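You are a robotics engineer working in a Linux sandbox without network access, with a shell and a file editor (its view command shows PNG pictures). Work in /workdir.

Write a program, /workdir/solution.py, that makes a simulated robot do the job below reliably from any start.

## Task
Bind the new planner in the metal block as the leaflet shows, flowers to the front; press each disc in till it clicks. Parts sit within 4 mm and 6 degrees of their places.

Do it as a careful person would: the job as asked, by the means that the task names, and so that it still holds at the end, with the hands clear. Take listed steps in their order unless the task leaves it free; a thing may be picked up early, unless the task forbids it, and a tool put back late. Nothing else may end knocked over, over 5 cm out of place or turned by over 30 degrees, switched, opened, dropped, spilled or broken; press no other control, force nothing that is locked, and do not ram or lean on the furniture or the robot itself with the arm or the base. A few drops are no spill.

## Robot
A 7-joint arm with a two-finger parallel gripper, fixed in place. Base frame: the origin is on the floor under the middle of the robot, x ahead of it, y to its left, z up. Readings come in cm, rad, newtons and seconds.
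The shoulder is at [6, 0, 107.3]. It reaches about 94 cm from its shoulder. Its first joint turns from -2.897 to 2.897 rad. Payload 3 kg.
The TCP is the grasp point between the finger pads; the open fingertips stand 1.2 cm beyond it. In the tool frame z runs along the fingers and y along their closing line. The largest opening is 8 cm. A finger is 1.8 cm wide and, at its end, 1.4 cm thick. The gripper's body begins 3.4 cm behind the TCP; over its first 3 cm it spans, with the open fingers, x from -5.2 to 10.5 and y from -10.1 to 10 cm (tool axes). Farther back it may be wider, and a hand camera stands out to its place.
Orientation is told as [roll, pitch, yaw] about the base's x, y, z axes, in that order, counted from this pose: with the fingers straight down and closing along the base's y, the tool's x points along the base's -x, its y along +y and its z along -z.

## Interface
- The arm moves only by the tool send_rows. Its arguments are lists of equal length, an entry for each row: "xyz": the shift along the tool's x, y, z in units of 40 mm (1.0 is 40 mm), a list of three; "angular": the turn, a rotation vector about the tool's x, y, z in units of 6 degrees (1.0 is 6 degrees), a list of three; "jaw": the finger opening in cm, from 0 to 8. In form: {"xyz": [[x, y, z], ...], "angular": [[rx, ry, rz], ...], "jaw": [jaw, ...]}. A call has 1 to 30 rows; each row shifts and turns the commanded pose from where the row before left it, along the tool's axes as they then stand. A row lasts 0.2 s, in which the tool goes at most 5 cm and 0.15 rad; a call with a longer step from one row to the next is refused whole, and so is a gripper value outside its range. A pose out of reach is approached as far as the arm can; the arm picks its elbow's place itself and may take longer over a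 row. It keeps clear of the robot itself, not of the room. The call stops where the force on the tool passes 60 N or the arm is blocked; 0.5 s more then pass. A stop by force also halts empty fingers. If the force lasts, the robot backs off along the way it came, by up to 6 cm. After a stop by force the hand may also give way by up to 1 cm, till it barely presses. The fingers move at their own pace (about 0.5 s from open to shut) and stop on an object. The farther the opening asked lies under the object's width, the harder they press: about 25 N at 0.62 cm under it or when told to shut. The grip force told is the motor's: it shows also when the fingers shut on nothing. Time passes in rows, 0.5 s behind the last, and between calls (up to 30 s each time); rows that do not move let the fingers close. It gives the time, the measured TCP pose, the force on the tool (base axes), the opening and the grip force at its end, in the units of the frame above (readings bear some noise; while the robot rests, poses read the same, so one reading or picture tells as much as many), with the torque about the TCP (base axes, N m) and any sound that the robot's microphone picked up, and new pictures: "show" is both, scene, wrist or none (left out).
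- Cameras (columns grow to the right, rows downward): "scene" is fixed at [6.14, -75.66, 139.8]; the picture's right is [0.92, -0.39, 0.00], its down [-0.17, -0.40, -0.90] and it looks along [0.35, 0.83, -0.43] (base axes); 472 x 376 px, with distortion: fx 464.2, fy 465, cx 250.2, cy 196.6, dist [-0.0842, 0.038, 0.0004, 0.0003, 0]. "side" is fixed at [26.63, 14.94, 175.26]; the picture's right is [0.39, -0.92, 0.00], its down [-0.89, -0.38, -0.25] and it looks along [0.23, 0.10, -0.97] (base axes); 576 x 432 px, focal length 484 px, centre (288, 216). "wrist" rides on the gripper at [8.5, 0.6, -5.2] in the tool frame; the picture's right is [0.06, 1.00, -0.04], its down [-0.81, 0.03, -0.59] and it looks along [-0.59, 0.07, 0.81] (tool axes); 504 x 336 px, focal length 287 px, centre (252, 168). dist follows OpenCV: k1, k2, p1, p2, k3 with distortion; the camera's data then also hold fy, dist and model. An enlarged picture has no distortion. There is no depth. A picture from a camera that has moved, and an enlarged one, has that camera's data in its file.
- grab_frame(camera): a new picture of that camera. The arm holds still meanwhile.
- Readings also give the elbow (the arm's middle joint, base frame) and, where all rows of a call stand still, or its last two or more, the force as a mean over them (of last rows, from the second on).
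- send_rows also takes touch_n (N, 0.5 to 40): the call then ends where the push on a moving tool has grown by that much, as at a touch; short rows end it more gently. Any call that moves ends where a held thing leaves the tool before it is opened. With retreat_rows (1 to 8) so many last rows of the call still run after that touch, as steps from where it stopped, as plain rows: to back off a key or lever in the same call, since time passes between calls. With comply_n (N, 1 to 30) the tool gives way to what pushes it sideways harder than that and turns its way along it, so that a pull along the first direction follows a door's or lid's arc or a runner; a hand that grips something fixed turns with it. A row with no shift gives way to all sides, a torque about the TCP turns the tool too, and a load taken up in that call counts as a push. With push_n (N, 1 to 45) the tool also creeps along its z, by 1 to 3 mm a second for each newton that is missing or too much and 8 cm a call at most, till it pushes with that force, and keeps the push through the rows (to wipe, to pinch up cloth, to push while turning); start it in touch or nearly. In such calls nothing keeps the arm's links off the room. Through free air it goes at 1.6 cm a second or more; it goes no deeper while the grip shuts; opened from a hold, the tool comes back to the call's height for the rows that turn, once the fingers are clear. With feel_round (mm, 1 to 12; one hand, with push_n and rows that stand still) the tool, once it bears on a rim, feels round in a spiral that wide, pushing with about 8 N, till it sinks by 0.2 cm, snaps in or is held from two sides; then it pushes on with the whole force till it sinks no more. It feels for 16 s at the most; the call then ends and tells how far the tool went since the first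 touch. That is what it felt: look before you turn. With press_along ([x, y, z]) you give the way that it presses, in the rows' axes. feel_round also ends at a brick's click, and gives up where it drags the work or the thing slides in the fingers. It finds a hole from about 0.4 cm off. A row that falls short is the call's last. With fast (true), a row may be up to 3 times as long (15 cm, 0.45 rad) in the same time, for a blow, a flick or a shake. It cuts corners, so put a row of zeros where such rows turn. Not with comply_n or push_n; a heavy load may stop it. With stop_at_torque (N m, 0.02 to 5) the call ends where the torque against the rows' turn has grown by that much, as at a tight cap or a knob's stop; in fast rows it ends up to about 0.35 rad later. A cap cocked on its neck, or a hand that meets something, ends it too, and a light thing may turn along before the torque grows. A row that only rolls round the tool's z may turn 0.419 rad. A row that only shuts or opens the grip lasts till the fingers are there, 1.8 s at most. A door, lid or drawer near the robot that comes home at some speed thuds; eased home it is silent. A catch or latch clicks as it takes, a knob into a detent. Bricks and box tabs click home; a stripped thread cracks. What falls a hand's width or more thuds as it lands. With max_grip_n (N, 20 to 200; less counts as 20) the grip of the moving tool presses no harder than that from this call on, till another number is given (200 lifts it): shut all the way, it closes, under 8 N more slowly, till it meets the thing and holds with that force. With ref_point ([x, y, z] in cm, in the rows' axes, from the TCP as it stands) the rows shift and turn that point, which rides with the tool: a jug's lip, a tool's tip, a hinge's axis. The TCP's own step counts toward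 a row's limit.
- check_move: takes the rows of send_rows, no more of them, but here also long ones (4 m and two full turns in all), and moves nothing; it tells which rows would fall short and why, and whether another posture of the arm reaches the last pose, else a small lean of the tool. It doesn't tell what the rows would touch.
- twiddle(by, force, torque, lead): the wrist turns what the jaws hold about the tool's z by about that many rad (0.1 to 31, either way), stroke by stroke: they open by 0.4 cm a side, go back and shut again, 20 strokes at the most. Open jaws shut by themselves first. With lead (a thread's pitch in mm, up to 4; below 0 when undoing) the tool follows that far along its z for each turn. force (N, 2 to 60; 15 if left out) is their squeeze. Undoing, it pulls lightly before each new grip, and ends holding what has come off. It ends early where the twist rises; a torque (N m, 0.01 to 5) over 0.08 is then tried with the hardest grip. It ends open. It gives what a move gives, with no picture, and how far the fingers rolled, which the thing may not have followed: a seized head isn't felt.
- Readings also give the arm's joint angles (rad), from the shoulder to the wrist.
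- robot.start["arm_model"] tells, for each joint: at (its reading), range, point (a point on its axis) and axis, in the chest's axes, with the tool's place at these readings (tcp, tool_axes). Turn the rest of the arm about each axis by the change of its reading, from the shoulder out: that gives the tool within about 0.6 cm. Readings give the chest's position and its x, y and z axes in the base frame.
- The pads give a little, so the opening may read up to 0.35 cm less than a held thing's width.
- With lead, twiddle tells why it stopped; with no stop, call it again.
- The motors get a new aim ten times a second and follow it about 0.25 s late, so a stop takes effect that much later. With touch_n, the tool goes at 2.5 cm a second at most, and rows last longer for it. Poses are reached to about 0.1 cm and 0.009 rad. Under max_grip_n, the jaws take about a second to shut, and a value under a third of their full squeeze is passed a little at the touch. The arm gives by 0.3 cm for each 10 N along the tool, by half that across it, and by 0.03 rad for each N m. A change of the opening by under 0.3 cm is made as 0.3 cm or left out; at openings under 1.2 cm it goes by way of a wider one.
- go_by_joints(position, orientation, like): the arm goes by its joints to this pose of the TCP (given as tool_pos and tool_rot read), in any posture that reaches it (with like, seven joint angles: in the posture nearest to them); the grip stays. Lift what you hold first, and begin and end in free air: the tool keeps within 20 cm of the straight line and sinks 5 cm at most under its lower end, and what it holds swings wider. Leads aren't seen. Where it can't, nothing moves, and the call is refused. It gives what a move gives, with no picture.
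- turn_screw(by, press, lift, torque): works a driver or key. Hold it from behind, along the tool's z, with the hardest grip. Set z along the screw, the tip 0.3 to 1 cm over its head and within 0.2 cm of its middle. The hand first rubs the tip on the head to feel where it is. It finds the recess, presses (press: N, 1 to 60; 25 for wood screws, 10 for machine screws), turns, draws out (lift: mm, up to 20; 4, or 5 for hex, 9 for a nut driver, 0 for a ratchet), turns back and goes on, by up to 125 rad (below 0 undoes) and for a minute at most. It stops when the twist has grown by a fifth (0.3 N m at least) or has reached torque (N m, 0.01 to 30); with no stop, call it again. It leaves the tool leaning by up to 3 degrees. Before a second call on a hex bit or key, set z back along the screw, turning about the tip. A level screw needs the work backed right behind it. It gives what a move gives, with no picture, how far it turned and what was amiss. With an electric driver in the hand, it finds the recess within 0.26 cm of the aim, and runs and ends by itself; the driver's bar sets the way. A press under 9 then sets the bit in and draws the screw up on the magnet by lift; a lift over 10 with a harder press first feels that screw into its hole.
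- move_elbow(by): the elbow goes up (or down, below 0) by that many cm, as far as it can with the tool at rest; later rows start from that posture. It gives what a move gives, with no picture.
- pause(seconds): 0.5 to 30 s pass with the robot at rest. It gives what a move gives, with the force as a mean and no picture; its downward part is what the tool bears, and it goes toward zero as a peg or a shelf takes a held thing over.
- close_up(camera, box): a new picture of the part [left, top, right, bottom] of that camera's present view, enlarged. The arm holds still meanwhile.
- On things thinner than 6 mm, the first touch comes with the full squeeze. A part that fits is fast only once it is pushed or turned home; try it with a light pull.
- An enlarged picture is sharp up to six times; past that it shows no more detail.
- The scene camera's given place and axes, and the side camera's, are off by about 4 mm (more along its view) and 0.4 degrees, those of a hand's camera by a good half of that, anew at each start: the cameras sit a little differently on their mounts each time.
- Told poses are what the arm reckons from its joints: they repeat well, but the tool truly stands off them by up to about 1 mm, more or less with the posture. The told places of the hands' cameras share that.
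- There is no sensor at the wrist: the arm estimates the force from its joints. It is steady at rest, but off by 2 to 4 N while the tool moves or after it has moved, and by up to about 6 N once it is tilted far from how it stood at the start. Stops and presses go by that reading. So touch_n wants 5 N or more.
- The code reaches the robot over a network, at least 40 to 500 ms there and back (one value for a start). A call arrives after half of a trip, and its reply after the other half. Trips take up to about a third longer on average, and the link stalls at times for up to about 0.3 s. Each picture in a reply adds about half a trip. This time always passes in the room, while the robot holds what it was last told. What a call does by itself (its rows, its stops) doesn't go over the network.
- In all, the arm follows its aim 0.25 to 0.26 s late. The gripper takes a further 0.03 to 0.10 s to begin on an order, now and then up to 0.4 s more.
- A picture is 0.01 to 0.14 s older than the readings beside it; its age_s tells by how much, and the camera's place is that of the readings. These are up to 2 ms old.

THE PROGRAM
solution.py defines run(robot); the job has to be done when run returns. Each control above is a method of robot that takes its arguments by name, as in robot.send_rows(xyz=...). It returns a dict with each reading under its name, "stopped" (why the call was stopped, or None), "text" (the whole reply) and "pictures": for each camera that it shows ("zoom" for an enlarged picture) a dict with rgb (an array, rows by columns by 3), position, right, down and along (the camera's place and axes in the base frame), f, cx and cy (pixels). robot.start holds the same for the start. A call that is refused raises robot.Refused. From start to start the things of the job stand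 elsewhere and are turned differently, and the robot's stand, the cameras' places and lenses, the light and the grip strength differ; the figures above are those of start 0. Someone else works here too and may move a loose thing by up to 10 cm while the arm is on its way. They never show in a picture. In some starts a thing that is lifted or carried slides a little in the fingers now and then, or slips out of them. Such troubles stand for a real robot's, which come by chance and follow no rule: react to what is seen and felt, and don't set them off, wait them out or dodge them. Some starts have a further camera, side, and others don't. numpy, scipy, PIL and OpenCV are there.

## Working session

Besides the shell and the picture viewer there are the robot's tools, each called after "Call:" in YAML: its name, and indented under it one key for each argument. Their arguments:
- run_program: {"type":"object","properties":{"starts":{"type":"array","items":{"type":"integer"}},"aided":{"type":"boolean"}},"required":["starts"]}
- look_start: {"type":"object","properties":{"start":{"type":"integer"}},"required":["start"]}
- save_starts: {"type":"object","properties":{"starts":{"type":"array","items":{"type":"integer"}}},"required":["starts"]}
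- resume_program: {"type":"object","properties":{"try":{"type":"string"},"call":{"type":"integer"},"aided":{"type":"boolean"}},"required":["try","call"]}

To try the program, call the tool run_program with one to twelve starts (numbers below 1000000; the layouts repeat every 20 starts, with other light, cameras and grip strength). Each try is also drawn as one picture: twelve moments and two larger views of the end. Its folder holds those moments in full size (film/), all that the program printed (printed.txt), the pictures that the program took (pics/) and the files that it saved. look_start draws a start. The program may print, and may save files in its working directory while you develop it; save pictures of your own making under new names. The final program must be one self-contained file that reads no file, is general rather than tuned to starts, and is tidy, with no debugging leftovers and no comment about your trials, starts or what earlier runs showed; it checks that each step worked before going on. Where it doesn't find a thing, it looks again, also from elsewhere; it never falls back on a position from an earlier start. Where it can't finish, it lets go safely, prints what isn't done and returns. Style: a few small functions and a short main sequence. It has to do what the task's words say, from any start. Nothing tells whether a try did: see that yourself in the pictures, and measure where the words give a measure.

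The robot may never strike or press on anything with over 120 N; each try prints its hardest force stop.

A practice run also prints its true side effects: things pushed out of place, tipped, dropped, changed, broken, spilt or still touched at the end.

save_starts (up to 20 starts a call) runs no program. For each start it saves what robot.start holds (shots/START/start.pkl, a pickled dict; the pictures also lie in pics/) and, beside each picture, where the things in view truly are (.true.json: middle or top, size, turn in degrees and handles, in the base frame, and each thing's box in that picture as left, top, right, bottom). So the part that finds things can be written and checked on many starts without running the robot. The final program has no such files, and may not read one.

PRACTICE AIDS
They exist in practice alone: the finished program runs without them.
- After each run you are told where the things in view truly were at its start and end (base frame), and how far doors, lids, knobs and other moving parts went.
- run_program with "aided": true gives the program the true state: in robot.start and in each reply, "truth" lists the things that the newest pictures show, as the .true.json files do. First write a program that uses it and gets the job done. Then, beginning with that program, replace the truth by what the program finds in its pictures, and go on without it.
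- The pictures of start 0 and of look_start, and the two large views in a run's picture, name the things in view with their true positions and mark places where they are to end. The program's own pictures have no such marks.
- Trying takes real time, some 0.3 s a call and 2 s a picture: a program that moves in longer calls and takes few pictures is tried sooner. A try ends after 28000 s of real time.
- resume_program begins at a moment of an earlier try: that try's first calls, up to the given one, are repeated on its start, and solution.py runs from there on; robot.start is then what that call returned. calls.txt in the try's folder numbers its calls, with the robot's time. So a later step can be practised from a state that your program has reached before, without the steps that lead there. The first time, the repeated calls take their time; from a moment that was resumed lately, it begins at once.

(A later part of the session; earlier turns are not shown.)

```bash
cd /workdir && cat p1.py
```

```text
"""Binds a disc-bound planner: five pages go into the block's slots, seven discs into their notches.

Everything is found with the hand camera. Lengths are in cm. A pose is [x, y, z, yaw, pitch, scale]
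of the middle of a thing's top; the sizes below hold at scale 1, and the scale is measured.
"""
import copy
from contextlib import suppress
from itertools import product

import cv2
import numpy as np
from scipy.ndimage import gaussian_filter1d, maximum_filter1d
from scipy.optimize import least_squares
from scipy.spatial.transform import Rotation

X, Y, Z, YAW, PITCH, SCALE = range(6)
UP = np.array([0.0, 0.0, 1.0])

BLOCK = (22.0, 9.0, 5.0)                  # length, width, height
HOLDER = (22.4, 6.4, 1.8)
COVER = (19.0, 0.3, 12.4)
SECTION = (17.8, 0.5, 11.7)
DISC = 4.4
SLOTS = (1.55, 0.82, 0.0, -0.82, -1.55)   # across the block, from the back to the front
NOTCHES = 2.54 * np.arange(-3, 4)         # along a page
NOTCH_WIDTH = 0.58
SEATS = 3.1 * np.arange(-3, 4)            # along the disc holder
DISC_RISE = 0.9                           # a seated disc's middle over the holder or the pages
RACK_FLOOR = 0.6                          # a page's foot over the table, in the rack
SPINE = 8.0                               # the seated pages' top over the block

# In the leaflet's order: the pages with their hues, then the discs with their notches.
PAGE_HUES = {"back cover": 268, "blue section": 220, "yellow section": 50, "pink section": 0, "front cover": 168}
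DISCS = [("gold", notch) for notch in NOTCHES[0::2]] + [("red", notch) for notch in NOTCHES[1::2]]


# ---------------------------------------------------------------- geometry

def heading(yaw):
    return np.array([np.cos(yaw), np.sin(yaw), 0.0])


def wrap(angle, period=2 * np.pi):
    return (angle + period / 2) % period - period / 2


def turn(yaw, pitch=0.0):
    return Rotation.from_euler("yz", [pitch, yaw]).as_matrix()


def place(pose, points):
    """Points of a thing, in the base frame."""
    return pose[:3] + pose[SCALE] * np.asarray(points, float) @ turn(pose[YAW], pose[PITCH]).T


def shifted(pose, offset):
    return np.r_[place(pose, offset), pose[YAW:]]


def gaps(pose, size, points):
    """The level distances from a box to these points."""
    local = ((points - pose[:3]) @ turn(pose[YAW]))[:, :2]
    return np.linalg.norm(np.maximum(abs(local) - np.multiply(size[:2], pose[SCALE] / 2), 0), axis=1)


def grid(xs, ys, zs=0.0):
    return np.stack(np.meshgrid(xs, ys, zs), -1).squeeze()


def page_size(name):
    return COVER if "cover" in name else SECTION


def outline(*lines):
    """Short pieces (middle, end, is a bright ridge) of lines (from, to, pieces, is a bright ridge)."""
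    rows = [np.r_[p + (q - p) / 2, q, ridge] for a, b, count, ridge in lines
            for p, q in zip(np.linspace(a, b, count + 1), np.linspace(a, b, count + 1)[1:])]
    return np.array(rows)


def box_lines(size, eye=(0, 0)):
    """A box's four sides against the table: at its top, or at its foot where they face the eye."""
    x, y, height = size[X] / 2, size[Y] / 2, size[Z]
    return ([(*grid([0.3 - x, x - 0.3], s * y, -height * (s * eye[Y] > y)), 14, False) for s in (-1, 1)]
            + [(*grid(s * x, [0.3 - y, y - 0.3], -height * (s * eye[X] > x)), 10, False) for s in (-1, 1)])


def silhouette(view, pose, size):
    return view, outline(*box_lines(size, (view.position - pose[:3]) @ turn(pose[YAW])))


def teeth(size):
    """Where each tooth of a page's notched edge begins and ends."""
    sides = np.r_[-size[X] / 2, NOTCHES - NOTCH_WIDTH / 2, NOTCHES + NOTCH_WIDTH / 2, size[X] / 2]
    return np.sort(sides).reshape(-1, 2)


def page_face(size):
    """The edges of a page that show from its -y side."""
    sides, y = teeth(size).ravel(), size[Y] / 2
    return outline(*[((x, -y, -0.2), (x, -y, -1.1), 1, False) for x in sides[1:-1]],
                   *[((x, -y, -0.2), (x, -y, -3.2), 4, False) for x in sides[[0, -1]]],
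                   *[((a + 0.2, y, 0), (b - 0.2, y, 0), 2, False) for a, b in teeth(size)])


def page_top(size):
    """The edges of a page that show from above."""
    y = size[Y] / 2
    return outline(*[((a + 0.2, s, 0), (b - 0.2, s, 0), 2, False) for a, b in teeth(size) for s in (-y, y)],
                   *[((x, -0.7 * y, 0), (x, 0.7 * y, 0), 2, False) for x in teeth(size).ravel()])


def rim(angles):
    """Points on an upright disc's rim, counted from its top."""
    return DISC / 2 * np.c_[0 * angles, np.sin(angles), np.cos(angles)]


STACK = grid([-9.7, 9.7], [-1.9, 1.9], [0, SPINE + 0.2])   # the corners of the pages in the block
BLOCK_OUTLINE = outline(*box_lines(BLOCK), *[((-8.5, y, 0), (8.5, y, 0), 8, True)
                                             for y in (-1.23, -0.41, 0.41, 1.23)])
BLOCK_SIDES = outline(*box_lines(BLOCK)[:2])
BLOCK_ENDS = outline(*[(*grid(x * BLOCK[X] / 2, [2.6 * y, 4.3 * y]), 3, False) for x in (-1, 1) for y in (-1, 1)])
DISC_FLANKS = outline(*[(*rim(side * np.r_[a, a + 0.12]), 1, False)
                        for side in (-1, 1) for a in np.arange(0.8, 1.6, 0.12)])
FLAT_DISC = outline(*[(*0.97 * rim(np.r_[a, a + 0.2])[:, ::-1], 1, False) for a in np.arange(0, 6.2, 0.2)])


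# ---------------------------------------------------------------- pictures

class View:
    """A hand-camera picture. `mount` corrects the camera's told place and axes."""

    def __init__(self, picture, mount, white=1.0):
        self.rgb = np.ascontiguousarray(picture["rgb"] / white, np.float32)
        self.position = np.array(picture["position"], float)
        self.axes = np.column_stack([picture[k] for k in ("right", "down", "along")])
        self.focal = picture["f"]
        self.centre = np.array([picture["cx"], picture["cy"]]) - 0.5
        self.mount = mount

    def project(self, points):
        seen = (points - self.position) @ self.axes - self.mount[:3]
        seen = seen @ Rotation.from_rotvec(self.mount[3:]).as_matrix()
        return seen[..., :2] / np.maximum(seen[..., 2:], 0.1) * self.focal + self.centre

    def altered(self, **changes):
        view = copy.copy(self)
        vars(view).update(changes)
        return view

    def without(self, corners):
        """This view with a box blanked out."""
        hull = cv2.convexHull(self.project(corners.reshape(-1, 3)).astype(np.int32))
        return self.altered(rgb=cv2.fillConvexPoly(self.rgb.copy(), hull, (np.nan,) * 3))

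    def pixels(self, where):
        """Colours at picture coordinates; NaN outside the picture."""
        flat = where.reshape(len(where), -1, 2).astype(np.float32)
        colours = cv2.remap(self.rgb, flat, None, cv2.INTER_LINEAR, borderValue=(np.nan,) * 3)
        return colours.reshape(where.shape[:-1] + (3,))

    def colours(self, pose, points):
        return self.pixels(self.project(place(pose, points)))

    def colour(self, pose, points):
        colours = self.colours(pose, points).reshape(-1, 3)
        return np.ma.median(np.ma.masked_invalid(colours), 0).filled(0)

    def frame(self, height, yaw=0.0):
        """The level pose at this height that the camera looks at."""
        along = self.axes[:, 2]
        return np.r_[self.position + along * (height - self.position[Z]) / along[Z], yaw, 0, 1]


def find_edges(view, pose, model, reach):
    """For each piece of the model: the sharpest edge within `reach` pixels, its normal, and if there is one."""
    middle = view.project(place(pose, model[:, :3]))
    along = view.project(place(pose, model[:, 3:6])) - middle
    normal = along[:, ::-1] * [1, -1] / np.linalg.norm(along, axis=1, keepdims=True)
    steps = np.arange(-reach - 3, reach + 3.1, 0.5)
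    profile = view.pixels(middle[:, None, None] + steps[:, None, None] * normal[:, None, None]
                          + np.linspace(-1, 1, 9)[:, None] * along[:, None, None]).mean(2)
    ridge = model[:, 6] > 0
    sharp = np.linalg.norm(gaussian_filter1d(profile, 1.5, axis=1, order=1), axis=2)
    sharp[ridge] = -3 * gaussian_filter1d(profile[ridge].mean(2), 2.2, axis=1, order=2) * (reach <= 2)
    inside = np.isfinite(profile).all((1, 2))
    sharp = np.nan_to_num(sharp)
    index = sharp[:, 6:-6].argmax(1) + 6
    before, peak, after = (sharp[np.arange(len(index)), index + k] for k in (-1, 0, 1))
    offset = steps[index] + 0.25 * np.clip((before - after) / np.minimum(before - 2 * peak + after, -1e-6), -1, 1)
    found = inside & (peak >= np.maximum(before, after)) & (peak > 1.0)
    return middle + offset[:, None] * normal, normal, found, inside


def fit(sights, pose, slack, reaches=(6, 3, 2, 2), mount_slack=0.0):
    """Lays a thing's edges onto pictures; a sight is (view, model). The pose may change by about `slack`,
    the camera's mount by about `mount_slack`. Returns the share of edges that agree in the poorer
    sights, and the pose."""
    mount = sights[0][0].mount
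    start = np.r_[pose, mount]
    slack = np.r_[slack, np.broadcast_to(mount_slack, 6)]
    spread = np.diag(slack)[:, slack > 0]
    change = np.zeros(spread.shape[1])

    def misses(change):
        state = start + spread @ change
        mount[:] = state[6:]
        return [((view.project(place(state[:6], model[:, :3])) - at) * normal).sum(1)[found]
                for (view, model), (at, normal, found, _) in zip(sights, edges)]

    def costs(change, soft):
        return np.r_[soft * np.arctan(np.concatenate(misses(change)) / soft), 0.5 * change]

    for reach in reaches:
        edges = [find_edges(view, pose, model, reach) for view, model in sights]
        change = least_squares(costs, change, args=(max(0.6, reach / 5),)).x
        pose = (start + spread @ change)[:6]
    shares = [np.sum(abs(miss) < 1.2) / max(inside.sum(), len(inside) / 4)
              for miss, (*_, inside) in zip(misses(change), edges)]
    return sorted(shares)[len(shares) // 3], pose


def best(scored):
    return max(scored, key=lambda item: item[0], default=(0, None))


def find_bar(view, height, weights, inner, outer):
    """The (contrast, pose) at which a mix of log colours is highest in all inner boxes against all outer
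    ones. A box is (x, y, length, width) and stands for its mirror images too."""
    cell, peaks = 0.4, []
    cells = grid(*[np.arange(-55, 55, cell)] * 2)

    def means(plan, boxes):
        for x, y, *size in boxes:
            counts = [int(extent / cell) | 1 for extent in size]
            mean = cv2.sepFilter2D(plan, -1, *[np.full(n, 1 / n) for n in counts])
            for dx, dy in {(x, y), (-x, y), (x, -y), (-x, -y)}:
                yield np.roll(mean, (round(dy / cell), round(dx / cell)), (0, 1))

    for yaw in np.radians(np.arange(0, 180, 3)):
        frame = view.frame(height, yaw)
        plan = np.log(view.colours(frame, cells) + 10) @ np.float32(weights)
        contrast = np.nan_to_num(np.min(list(means(plan, inner)), 0) - np.max(list(means(plan, outer)), 0))
        contrast = cv2.GaussianBlur(contrast, (0, 0), 1)
        peaks.append((contrast.max(), shifted(frame, cells.reshape(-1, 3)[contrast.argmax()])))
    return best(peaks)


def spot_block(view, table):
    """Fine dark lines in a plain frame."""
    lines = view.altered(rgb=cv2.morphologyEx(view.rgb, cv2.MORPH_BLACKHAT, np.ones((5, 5))))
    return find_bar(lines, table + BLOCK[Z], (0.33, 0.33, 0.33), [(0, 0, 5, 3), (6.5, 0, 5, 3)],
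                    [(0, 3.2, 6, 1), (6.5, 3.2, 6, 1), (10.4, 0, 1, 6)])


def edge_plan(view, pose, cells):
    """For these cells of a plane: near 1 on an edge along its y, near -1 on an edge along its x."""
    plan = cv2.GaussianBlur(np.log(view.colours(pose, cells) + 20), (0, 0), 0.7)
    across, along = (np.nan_to_num(np.linalg.norm(g, axis=2)) for g in np.gradient(plan, axis=(0, 1)))
    return (along - across) / (along + across + 0.03)


def spot_moved_block(views, last):
    """The pose near the last one that best shows the block's sides and corners; pages may hide the rest."""
    cells, peaks = grid(*[np.arange(-192, 192) / 8] * 2), []
    x, y = np.abs(np.meshgrid(np.arange(-88, 89) / 8, np.arange(-36, 37) / 8))
    border = 3.0 * (x == BLOCK[X] / 2) * (y > 2.8) - (y == BLOCK[Y] / 2)
    near = np.linalg.norm(cells, axis=2) < 13
    for yaw in last[YAW] + np.radians(np.arange(-30, 31)):
        pose = np.r_[last[:3], yaw, last[PITCH:]]
        score = near * cv2.filter2D(sum(edge_plan(view, pose, cells) for view in views), -1, border)
        peaks.append((score.max(), shifted(pose, cells.reshape(-1, 3)[score.argmax()])))
    return best(peaks)[1]


def fit_block(views, pose):
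    sights = list(product([view.without(place(pose, STACK)) for view in views], (BLOCK_SIDES, BLOCK_ENDS)))
    return fit(sights, pose, [0.5, 0.5, 0, 0.03, 0, 0], (6, 3, 2, 2))


def label_brightness(view, block, side):
    """The middle of a flank against its ends; the front's label is dark."""
    middle, ends = (view.colour(block, grid(xs, side * BLOCK[Y] / 2, [-3, -2.5, -2])).sum()
                    for xs in (np.arange(-4, 4.1, 0.5), [-8, -7, 7, 8]))
    return middle / (ends + 1)


def spot_holder(view, table):
    """A dark, reddish bar."""
    return find_bar(view, table + HOLDER[Z], (1, -1.5, -0.5), [(0, 0, 7, 5.4), (7.6, 0, 6, 5.4)],
                    [(0, 5.2, 7, 2), (7.6, 5.2, 6, 2), (13.2, 0, 2, 6)])


def hue_saturation(colours):
    """Hues in degrees, and saturations from 0 to 1."""
    hsv = cv2.cvtColor(np.nan_to_num(colours).reshape(1, -1, 3).astype(np.float32) + 5, cv2.COLOR_RGB2HSV)
    return np.moveaxis(hsv.reshape(colours.shape)[..., :2], -1, 0)


def spot_rack(view, table, block):
    """The (area, pose) of the largest patch of cool colours, the covers', away from the block."""
    frame, cells = view.frame(table + 9), grid(*[np.arange(-55, 55, 0.5)] * 2)
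    rest = view.without(place(block, grid([-11, 11], [-3, 3], [0, SPINE + 1])))
    hue, saturation = hue_saturation(rest.colours(frame, cells))
    cool = (abs(hue - 215) < 75) & (saturation > 0.25)
    area = cv2.GaussianBlur(cool.astype(np.float32), (0, 0), 12)
    return area.max(), shifted(frame, cells.reshape(-1, 3)[area.argmax()])


def notched_edges(view, frame, size, yaws):
    """Poses near `frame` at which the picture looks most like the top of a page: [(score, pose)]."""
    cell, peaks = 0.1, []
    cells = grid(np.arange(-19, 19, cell), np.arange(-17, 17, cell))
    xs = np.arange(-110, 111) * cell
    comb = np.exp(-((xs[:, None] - teeth(size).ravel()) / 0.13) ** 2 / 2).max(1)
    comb = comb / comb.sum() - (comb < 0.1) / np.sum(comb < 0.1)
    for yaw in yaws:
        pose = np.r_[frame[:3], yaw, frame[PITCH:]]
        cuts = cv2.sepFilter2D(edge_plan(view, pose, cells), -1, comb, np.full(7, 1 / 7))
        scores = cuts.max(1)
        for row in np.flatnonzero((scores == maximum_filter1d(scores, 31)) & (scores > 0.12)):
            peaks.append((scores[row], shifted(pose, cells[row, cuts[row].argmax()])))
    kept = []
    for score, pose in sorted(peaks, key=lambda peak: -peak[0]):
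        if all(abs((pose - other)[:3] @ heading(other[YAW] + np.pi / 2)) > 2.5 for _, other in kept):
            kept.append((score, pose))
    return kept[:7]


def fit_face(view, size, pose):
    starts = [shifted(pose, [0, y, 0]) for y in (-0.3, 0, 0.3, 0.6)]
    return best(fit([(view, page_face(size))], start, [0.5, 0.5, 0.05, 0.02, 0, 0], (4, 2, 2)) for start in starts)


def page_name(view, size, pose):
    """Which page has the colour of these teeth."""
    hue, saturation = hue_saturation(view.colour(pose, grid(NOTCHES[1:] - 1.27, -size[Y] / 2, [-0.3, -0.6, -0.9])))
    name = min(PAGE_HUES, key=lambda name: abs(wrap(PAGE_HUES[name] - hue, 360)))
    return name if page_size(name) == size and saturation > 0.15 else None


def shows_flowers(view, pose):
    """Whether the front cover's -y side has other colours than its own."""
    face = grid(np.arange(-7, 7, 0.2), -COVER[Y] / 2, np.arange(-7, -2, 0.2))
    hue, saturation = hue_saturation(view.colours(pose, face))
    note("flowers", np.mean((abs(hue - PAGE_HUES["front cover"]) > 50)[saturation > 0]))  #D
    return np.mean((abs(hue - PAGE_HUES["front cover"]) > 50) & (saturation > 0)) > 0.1


def read_rack(view, rack, names):
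    """The poses of these pages in the rack, by name. `rack` is a guess, on the table."""
    found = []
    for size in (COVER, SECTION):
        tops = shifted(rack, [0, 0, RACK_FLOOR + size[Z]])
        for score, guess in notched_edges(view, tops, size, rack[YAW] + np.radians(np.arange(-4, 5))):
            share, pose = fit_face(view, size, guess)
            if share > 0.5 and score + share > 1.0:
                found.append((score + share, page_name(view, size, pose), pose))
                note("page", found[-1][1], score, share, pose)  #D
    return {name: pose for _, name, pose in sorted(found, key=lambda page: page[0]) if name in names}


def fit_holder(view, pose):
    dimmed = view.altered(rgb=view.rgb / 5)   # so that faint edges don't count
    starts = [shifted(pose, [x, y, 0]) for x, y in product(np.linspace(-1.8, 1.8, 7), (-0.6, 0, 0.6))]
    return best(fit([silhouette(dimmed, pose, HOLDER)], start, [1, 1, 0.05, 0.05, 0, 0], (5, 3, 2))
                for start in starts)


def read_seat(views, holder, seat):
    """How much more vivid than the holder's wood this seat is, and what that makes it: gold, red or empty."""
    crowns = foot = wood = 0
    for view in views:
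        eye = (view.position - holder[:3]) @ turn(holder[YAW])
        crown = [seat, 0, DISC_RISE] + 0.98 * rim(np.arctan2(eye[Y], eye[Z]) + np.linspace(-0.9, 0.9, 11))
        crowns += np.array([view.colour(holder, crown + [lean, 0, 0]) for lean in (0, -0.25, 0.25, -0.5, 0.5)])
        foot += view.colour(holder, grid(seat, np.linspace(-1.5, 1.5, 11)))
        wood += view.colour(holder, grid(SEATS, -2.7))
    vivid = (np.ptp(crowns[0]) + 3 * np.ptp(foot)) / np.ptp(wood)
    hue = wrap(hue_saturation(max(crowns, key=np.ptp))[0], 360)
    return vivid, "empty" if vivid < 3.6 else "gold" if hue > 22 else "red"


def spot_flat_disc(view, table):
    """The (share, pose) of the circle of a disc's size that has edges along the largest share of it."""
    frame, cells = view.frame(table + 1), grid(*[np.arange(-250, 250) / 5] * 2)
    plan = cv2.GaussianBlur(np.log(view.colours(frame, cells) + 20), (0, 0), 0.7)
    across, along = np.nan_to_num(np.gradient(plan, axis=(0, 1)))
    edges = np.sum((along + 1j * across) ** 2, 2)   # squared, so that opposite directions count alike
    spokes = grid(*[np.arange(-12, 13) / 5] * 2) @ [1, 1j, 0]
    ring = spokes ** 2 * (abs(abs(spokes) - DISC / 2) < 0.15)
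    shares = sum(cv2.filter2D(part(edges / (abs(edges) + 4e-4)), -1, part(ring / abs(ring).sum()))
                 for part in (np.real, np.imag))
    return shares.max(), shifted(frame, cells.reshape(-1, 3)[shares.argmax()])
```

```bash
cd /workdir && sed -n 1,360p p2.py
```

```text
# ---------------------------------------------------------------- the arm

SHOULDER = np.array([6.0, 0.0, 107.3])
ARM_LENGTH = 71.5                         # from the shoulder to the wrist, nearly stretched
TOOL_AXES = np.diag([-1.0, 1.0, -1.0])    # in the hand's forward, left and up
FINGERTIPS = -1.2 * UP                    # from the TCP
HAND = np.r_[grid(0, [-10, -7, -4, 4, 7, 10]), grid([-10, -6], 0)]   # its body and camera, seen from above
LOAD = grid([-9.7, 9.7], [-0.3, 0.3], [-12, 0.7])   # the corners of what it may hold
OPEN = 8.0
MOUNT_SLACK = [0.25, 0.25, 0.35, 0.005, 0.005, 0.005]   # how far the camera's told place and axes may be off


class Mishap(Exception):
    """A step went wrong and may be tried again."""


class Trouble(Exception):
    """The job can't go on."""


def azimuth(point):
    return np.arctan2(point[Y] - SHOULDER[Y], point[X] - SHOULDER[X])


def radius(point):
    return np.hypot(*(point[:2] - SHOULDER[:2]))


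def twist(point, yaw):
    """How far the last joint stands from the middle of its range."""
    return wrap(yaw - azimuth(point) - np.pi / 4)


def easier(point, yaw):
    """This yaw or its opposite, whichever twists the wrist less."""
    return min((yaw, yaw + np.pi), key=lambda yaw: abs(twist(point, yaw)))


def hand_axes(attitude):
    """Forward, left and up of the hand, for its tilt about x and y and its yaw."""
    return Rotation.from_rotvec(attitude * [1, 1, 0]).as_matrix() @ turn(attitude[Z])


def stance(point, yaw, at, pitch):
    """The TCP and attitude that bring the hand's point `at` to `point`; it leans only as reach demands."""
    outward = heading(azimuth(point))
    yaw = azimuth(point) + np.pi / 4 + twist(point, yaw)
    for lean in np.arange(0, 1.2, 0.003):
        attitude = pitch * heading(yaw + np.pi / 2) - lean * np.cross(UP, outward) + yaw * UP
        axes = hand_axes(attitude)
        tcp = point[:3] - axes @ at
        aside = np.cross(axes[:, Z], np.cross(tcp - SHOULDER, axes[:, Z]))
        wrist = tcp + 20.7 * axes[:, Z] - 8.8 * aside / np.linalg.norm(aside)
        if np.linalg.norm(wrist - SHOULDER) < ARM_LENGTH:
            break
    return tcp, attitude


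class Arm:
    """Moves in base coordinates. A point `at` of the hand is [forward, left, up] from the TCP."""

    def __init__(self, robot):
        self.robot = robot
        self.jaw = OPEN
        self.taken_at = None                  # TCP and yaw where the thing in the fingers was gripped
        self.snaps = self.pops = 0            # how often a disc was heard to click in, and to come loose
        self.mount, self.white = np.zeros(6), np.ones(3)
        self.read(robot.start)
        self.eye = (robot.start["pictures"]["wrist"]["position"] - self.tcp) @ self.axes
        self.safe_height = SHOULDER[Z]

    def listen(self, reply):
        heard = str(reply.get("heard"))
        self.snaps += heard.count("snap") + heard.count("click")
        self.pops += heard.count("pop")
        return reply

    def read(self, reply):
        self.reply = self.listen(reply)
        self.tcp = np.array(reply["tool_pos"], float)
        self.axes = Rotation.from_euler("xyz", reply["tool_rot"]).as_matrix()
        tilt = np.cross(UP, self.axes[:, Z]) / np.sinc(np.arccos(min(self.axes[Z, Z], 1)) / np.pi)
        level = hand_axes(tilt).T @ self.axes
        joints = reply["joint angles"]
        wound = joints[0] + joints[2] - joints[6]
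        self.attitude = tilt + UP * (wound + wrap(np.arctan2(level[Y, X], level[X, X]) - wound))

    def send(self, stances, **options):
        """Runs through these (TCP, hand axes), a row each."""
        steps = list(zip([(self.tcp, self.axes), *stances], stances))
        self.read(self.robot.send_rows(
            xyz=[(TOOL_AXES @ a.T @ (q - p) / 4).tolist() for (p, a), (q, _) in steps],
            angular=[(TOOL_AXES @ Rotation.from_matrix(a.T @ b).as_rotvec(degrees=True) / 6).tolist()
                     for (_, a), (_, b) in steps],
            jaw=[self.jaw] * len(steps), **options))
        if self.taken_at and self.reply["width"] < self.jaw + 0.1:
            self.taken_at = None
            raise Mishap("it slipped from the fingers")

    def go(self, point, yaw, at=(0, 0, 0), pitch=0.0, step=4.5, **options):
        """Goes straight there. Tells whether a touch ended the move."""
        tcp, attitude = stance(point, yaw, at, pitch)
        if abs(wrap(attitude[Z] - self.attitude[Z])) < 0.2:
            attitude[Z] = self.attitude[Z] + wrap(attitude[Z] - self.attitude[Z])
        while True:
            distance, angle = np.linalg.norm(tcp - self.tcp), np.linalg.norm(attitude - self.attitude)
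            count = int(max(distance / step, angle / 0.13)) + 1
            path = zip(np.linspace(self.tcp, tcp, count + 1), np.linspace(self.attitude, attitude, count + 1))
            self.send([(p, hand_axes(a)) for p, a in path][1:31], **options)
            if count <= 30 or self.reply["stopped"]:
                return bool(self.reply["stopped"])

    def rise(self):
        if self.tcp[Z] < self.safe_height - 0.5:
            self.go(np.r_[self.tcp[:2], self.safe_height], self.attitude[Z])

    def untwist(self):
        """Brings the elbow, which drifts aside over many moves, back into the arm's plane."""
        joints = np.array(self.reply["joint angles"])
        if abs(joints[2]) > 0.5:
            joints[[0, 2, 4, 6]] = azimuth(self.tcp), 0, 0, azimuth(self.tcp) - self.attitude[Z]
            with suppress(self.robot.Refused):
                self.read(self.robot.go_by_joints(
                    position=self.reply["tool_pos"], orientation=self.reply["tool_rot"], like=joints.tolist()))

    def travel(self, point, yaw, at=(0, 0, 0), pitch=0.0):
        """Goes there over everything on the table."""
        tcp, _ = stance(point, yaw, at, pitch)
        self.rise()
        if tcp[Z] < self.safe_height - 0.5:
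            self.go(np.r_[tcp[:2], self.safe_height], yaw)
        self.go(point, yaw, at, pitch)

    def settle(self, point, yaw, at):
        """Works off the last millimetre by which the hand's point `at` misses its aim."""
        aim = stance(point, yaw, at, 0.0)[1][Z]
        for _ in range(8):
            miss = point[:3] - self.tcp - self.axes @ at
            askew = wrap(aim - self.attitude[Z])
            along, across, up = abs(miss @ self.axes) + [0, 4.5 * abs(askew), 0]
            off = max(0.92 * along, across, up / 8)
            if not 0.055 < off < 0.6:
                break
            self.send([(self.tcp + 0.8 * miss, self.axes @ turn(0.8 * askew))])
        note("settled", miss @ self.axes, askew)  #D
        if off > 0.3:
            raise Mishap("the hand did not get there")

    def grip(self, *openings, **options):
        for self.jaw in map(float, openings):
            self.send([(self.tcp, self.axes)] * 2, **options)

    def check_hold(self, narrowest, widest):
        if not narrowest < self.reply["width"] < widest:
            self.release(widest + 0.9)
            raise Mishap("the fingers missed it")
        self.taken_at = self.tcp, self.attitude[Z]

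    def pinch(self):
        """Shuts on a thin thing, the last of the way from rest so as not to strike it."""
        self.grip(0.7, 0.33, 0)
        if self.reply["grasp_force"] < 18:
            self.grip(0.8, 0)
        self.check_hold(0.1, 0.8)

    def release(self, *openings):
        self.taken_at = None
        self.grip(*openings, max_grip_n=200)

    def put_back(self):
        """Sets what the fingers may hold down where it was taken."""
        if self.taken_at:
            tcp, yaw = self.taken_at
            with suppress(Mishap):
                self.travel(tcp + 5 * UP, yaw)
                self.settle(tcp + 5 * UP, yaw, np.zeros(3))
                self.go(tcp, yaw, step=0.2, touch_n=9)
            self.release(self.reply["width"] + 1.3)

    def look(self):
        reply = self.listen(self.robot.grab_frame(camera="wrist"))
        return View(reply["pictures"]["wrist"], self.mount, self.white)

    def view(self, point, yaw, at=(0, 0, 0), pitch=0.0):
        """A picture from there, or with as much of that yaw as the wrist allows."""
        self.travel(point, yaw - twist(point, yaw) + np.clip(twist(point, yaw), -2.6, 2.6), at, pitch)
        return self.look()

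    def view_past_load(self, *where):
        view = self.view(*where)
        return view.without(self.tcp + LOAD @ self.axes.T)


# ---------------------------------------------------------------- finding things

class Bench:
    """Where the things on the table are."""

    def __init__(self, arm):
        self.arm = arm
        self.table, self.scale = 74.0, 1.0    # rough, till the block is measured
        self.block = self.rack = self.holder = None
        self.rack_drawn = 0.0                 # how far the rack has been drawn closer
        self.filled = []                      # the notches that have a disc
        self.overview = []

    def across(self):
        """The hand's yaw at which a held disc stands across the pages."""
        return easier(self.block, self.block[YAW] + np.pi / 2)

    def guesses(self, what, last, spot, least, nearest=42):
        """Likely poses of a thing: where it was, where the overview shows it, then from new overviews."""
        if last is not None:
            yield last
        for reach, first in ((0, 0), (52, -5), (58, -22)):
            if reach:
                sweep = np.radians(np.arange(first, 120, 35))[::1 if azimuth(self.arm.tcp) < 0.8 else -1]
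                self.overview = [self.arm.view(SHOULDER + reach * heading(yaw) + 17 * UP, yaw, pitch=0.35)
                                 for yaw in sweep]
            score, pose = best((score, pose) for score, pose in map(spot, self.overview)
                               if score > least and nearest < radius(pose) < 90)
            note("guess", what, reach, score, pose)  #D
            if score:
                yield np.r_[pose[:SCALE], self.scale]
        raise Trouble(f"the {what} was not found")

    def circle_block(self, pose):
        """Views from all sides, and among them those of the block's -y and +y flanks."""
        steep, level = [], {}
        for quarter in sorted((-1, 0, 1, 2), key=lambda k: twist(pose, pose[YAW] + k * np.pi / 2)):
            yaw = pose[YAW] + quarter * np.pi / 2
            if quarter % 2:
                steep.append(self.arm.view(pose, yaw, (8, 0, -26), 0.6))
            level[quarter] = self.arm.view(pose, yaw, (4 * (quarter % 2), 0, -13))
        return [*steep, *level.values()], (level[1], level[-1])

    def measure_block(self):
        """Finds the block's pose and front, and from it the table's height, the camera's mount and its white."""
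        arm = self.arm
        for pose in self.guesses("block", None, lambda view: spot_block(view, self.table), 0.5):
            views, flanks = self.circle_block(pose)
            sights = [(view, BLOCK_OUTLINE) for view in views]
            arm.mount[:] = 0
            _, pose = fit(sights, pose, [2, 2, 2, 0.1, 0, 0.05], (24, 16))
            share, pose = fit(sights, pose, [1, 1, 1, 0.05, 0, 0.05], (16, 8, 4, 2, 2), MOUNT_SLACK)
            front, back = (label_brightness(view, pose, side) for view, side in zip(flanks, (-1, 1)))
            note("block", share, pose, arm.mount, {-1: front, 1: back})  #D
            if share > 0.6 and abs(front - back) > 0.12:
                break
        pose[YAW] += np.pi * (back < front)
        self.block, self.scale = pose, pose[SCALE]
        self.table = pose[Z] - BLOCK[Z] * self.scale
        grey = np.array([view.colour(pose, grid(np.arange(-9, 10), [-3.2, 3.2])) for view in views])
        arm.white = np.median(grey / grey.mean(1, keepdims=True), 0)
        note("white", arm.white)  #D
        self.overview = [view.altered(rgb=view.rgb / arm.white) for view in self.overview]
        arm.safe_height = self.table + 29

    def spot_rack(self, view):
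        area, pose = spot_rack(view, self.table, self.block)
        if area > 0.08:
            tops = np.r_[pose[:2], self.table + 13 * self.scale, 0, 0, self.scale]
            score, edge = best(notched_edges(view, tops, COVER, np.radians(np.arange(0, 180, 2))))
            if score > 0.25:
                return area + score, np.r_[pose[:2], self.table, edge[YAW:]]
        return 0, None

    def find_pages(self, name):
        """The pages in the rack: this one, and those that come after it."""
        names = list(PAGE_HUES)[list(PAGE_HUES).index(name):]
        for rack in self.guesses(name, self.rack, self.spot_rack, 0):
            rack[YAW] = azimuth(rack) - np.pi / 2 + wrap(rack[YAW] + np.pi / 2 - azimuth(rack), np.pi)
            for distance in (8, 15):
                pages = read_rack(self.arm.view(rack, rack[YAW] + np.pi / 2, (distance, 0, -32)), rack, names)
                self.arm.untwist()
                if name in pages:
                    self.rack = np.mean(list(pages.values()), 0)
                    self.rack[Z] = self.table
                    return pages

    def moved(self, pose):
        """Whether this pose of the block is another than the known one."""
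        return np.abs(place(pose, STACK) - place(self.block, STACK)).max() > 0.3

    def check_block(self, yaw):
        """Makes sure that the block still stands where it did, else finds it anew. The hand comes at this yaw."""
        arm, guess = self.arm, self.block
        aside = -3.7 * (arm.eye[Y] + arm.mount[X])   # a held page then hides only the slots
        share, pose = fit_block([arm.view_past_load(guess, yaw, (5, aside, guess[Z] - arm.safe_height))], guess)
        note("check block", share, (pose - self.block)[:3] @ turn(pose[YAW]), pose[YAW] - self.block[YAW])  #D
        if share > 0.75 and not self.moved(pose):
            return
        for height in (28, 28, 32, 28, 30):
            views = [arm.view_past_load(guess, guess[YAW] + side * np.pi / 2, (8, 0, -height), 0.6)
                     for side in (-1, 1)]
            share, pose = fit_block(views, spot_moved_block(views, self.block))
            note("refind", share, pose)  #D
            if share > 0.75 and np.linalg.norm(pose[:2] - guess[:2]) < 2:
                self.block = pose
                return
            guess = pose
        raise Trouble("the block was not found")

    def find_seats(self, content):
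        """The poses of the holder's seats that show this content, a colour or "empty"; the most vivid last."""
        height = self.table + HOLDER[Z] * self.scale
        for guess in self.guesses(f"{content} seat", self.holder, lambda view: spot_holder(view, self.table), 0.4):
            above = self.arm.view(guess, easier(guess, guess[YAW] + np.pi / 2), (8, 0, -28), 0.6)
            self.arm.untwist()
            seen = spot_holder(above, self.table)[1]
            starts = [np.r_[pose[:2], height, easier(pose, pose[YAW] + np.pi / 2) - np.pi / 2, 0, self.scale]
                      for pose in (seen, guess) if np.linalg.norm(pose[:2] - guess[:2]) < 12]
            front = self.arm.view(starts[0], starts[0][YAW] + np.pi / 2, (4, 0, -17))
            share, pose = best(fit_holder(front, start) for start in starts)
            note("holder", share, pose)  #D
            if share > 0.8:
                self.holder = pose
                seats = sorted((*read_seat((above, front), pose, seat), seat) for seat in SEATS)
                note("vivid", [seat[0] for seat in seats])  #D
                if found := [shifted(pose, [seat, 0, DISC_RISE]) for _, seen, seat in seats if seen == content]:
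                    return found

    def find_flat_disc(self):
        for guess in self.guesses("missing disc", None, lambda view: spot_flat_disc(view, self.table), 0.76, 30):
            above = self.arm.view(guess, azimuth(guess), (8, 0, -24), 0.6)
            share, disc = fit([(above, FLAT_DISC)], guess, [1, 1, 1, 0, 0, 0], (12, 6, 3, 2))
            note("flat", share, guess, disc)  #D
            if share > 0.7:
                return disc

    def crowding(self, point, yaw):
        """How much the block and the holder are in the way of the hand down there."""
        hand = point[:3] + HAND @ turn(yaw).T
        near = [np.exp(-gaps(*box, hand)).sum() for box in ((self.block, BLOCK), (self.holder, HOLDER))]
        return np.dot(near, (3, 1)) + 0.05 * abs(twist(point, yaw))


# ---------------------------------------------------------------- pages

PAGE_GRIP = 0.7 * UP                      # a page's top, from the TCP
UPRIGHT_REACH = 79.5                      # with the fingers straight down
NUDGES = ((0, 0), (0, 0), (0, 0.13), (0, -0.13), (0.25, 0), (-0.25, 0),   # along and across a slot, in turn
          (0, 0.26), (0, -0.26), (0.5, 0), (-0.5, 0))


def straddle(arm, top, yaw, at):
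    """Lowers the open fingers round a thing till its top is at the hand's point `at`."""
    if arm.go(top, yaw, at, step=0.5, touch_n=9):
        raise Mishap("the fingers met something")


def slide_rack(arm, bench, page, distance):
    """Slides the rack away from the robot (or closer, below 0), with the fingers loosely round this page."""
    yaw = easier(page, page[YAW])
    arm.jaw = 2.4
    arm.travel(page, yaw, -4 * UP)
    straddle(arm, page, yaw, PAGE_GRIP)
    arm.grip(0.7)
```

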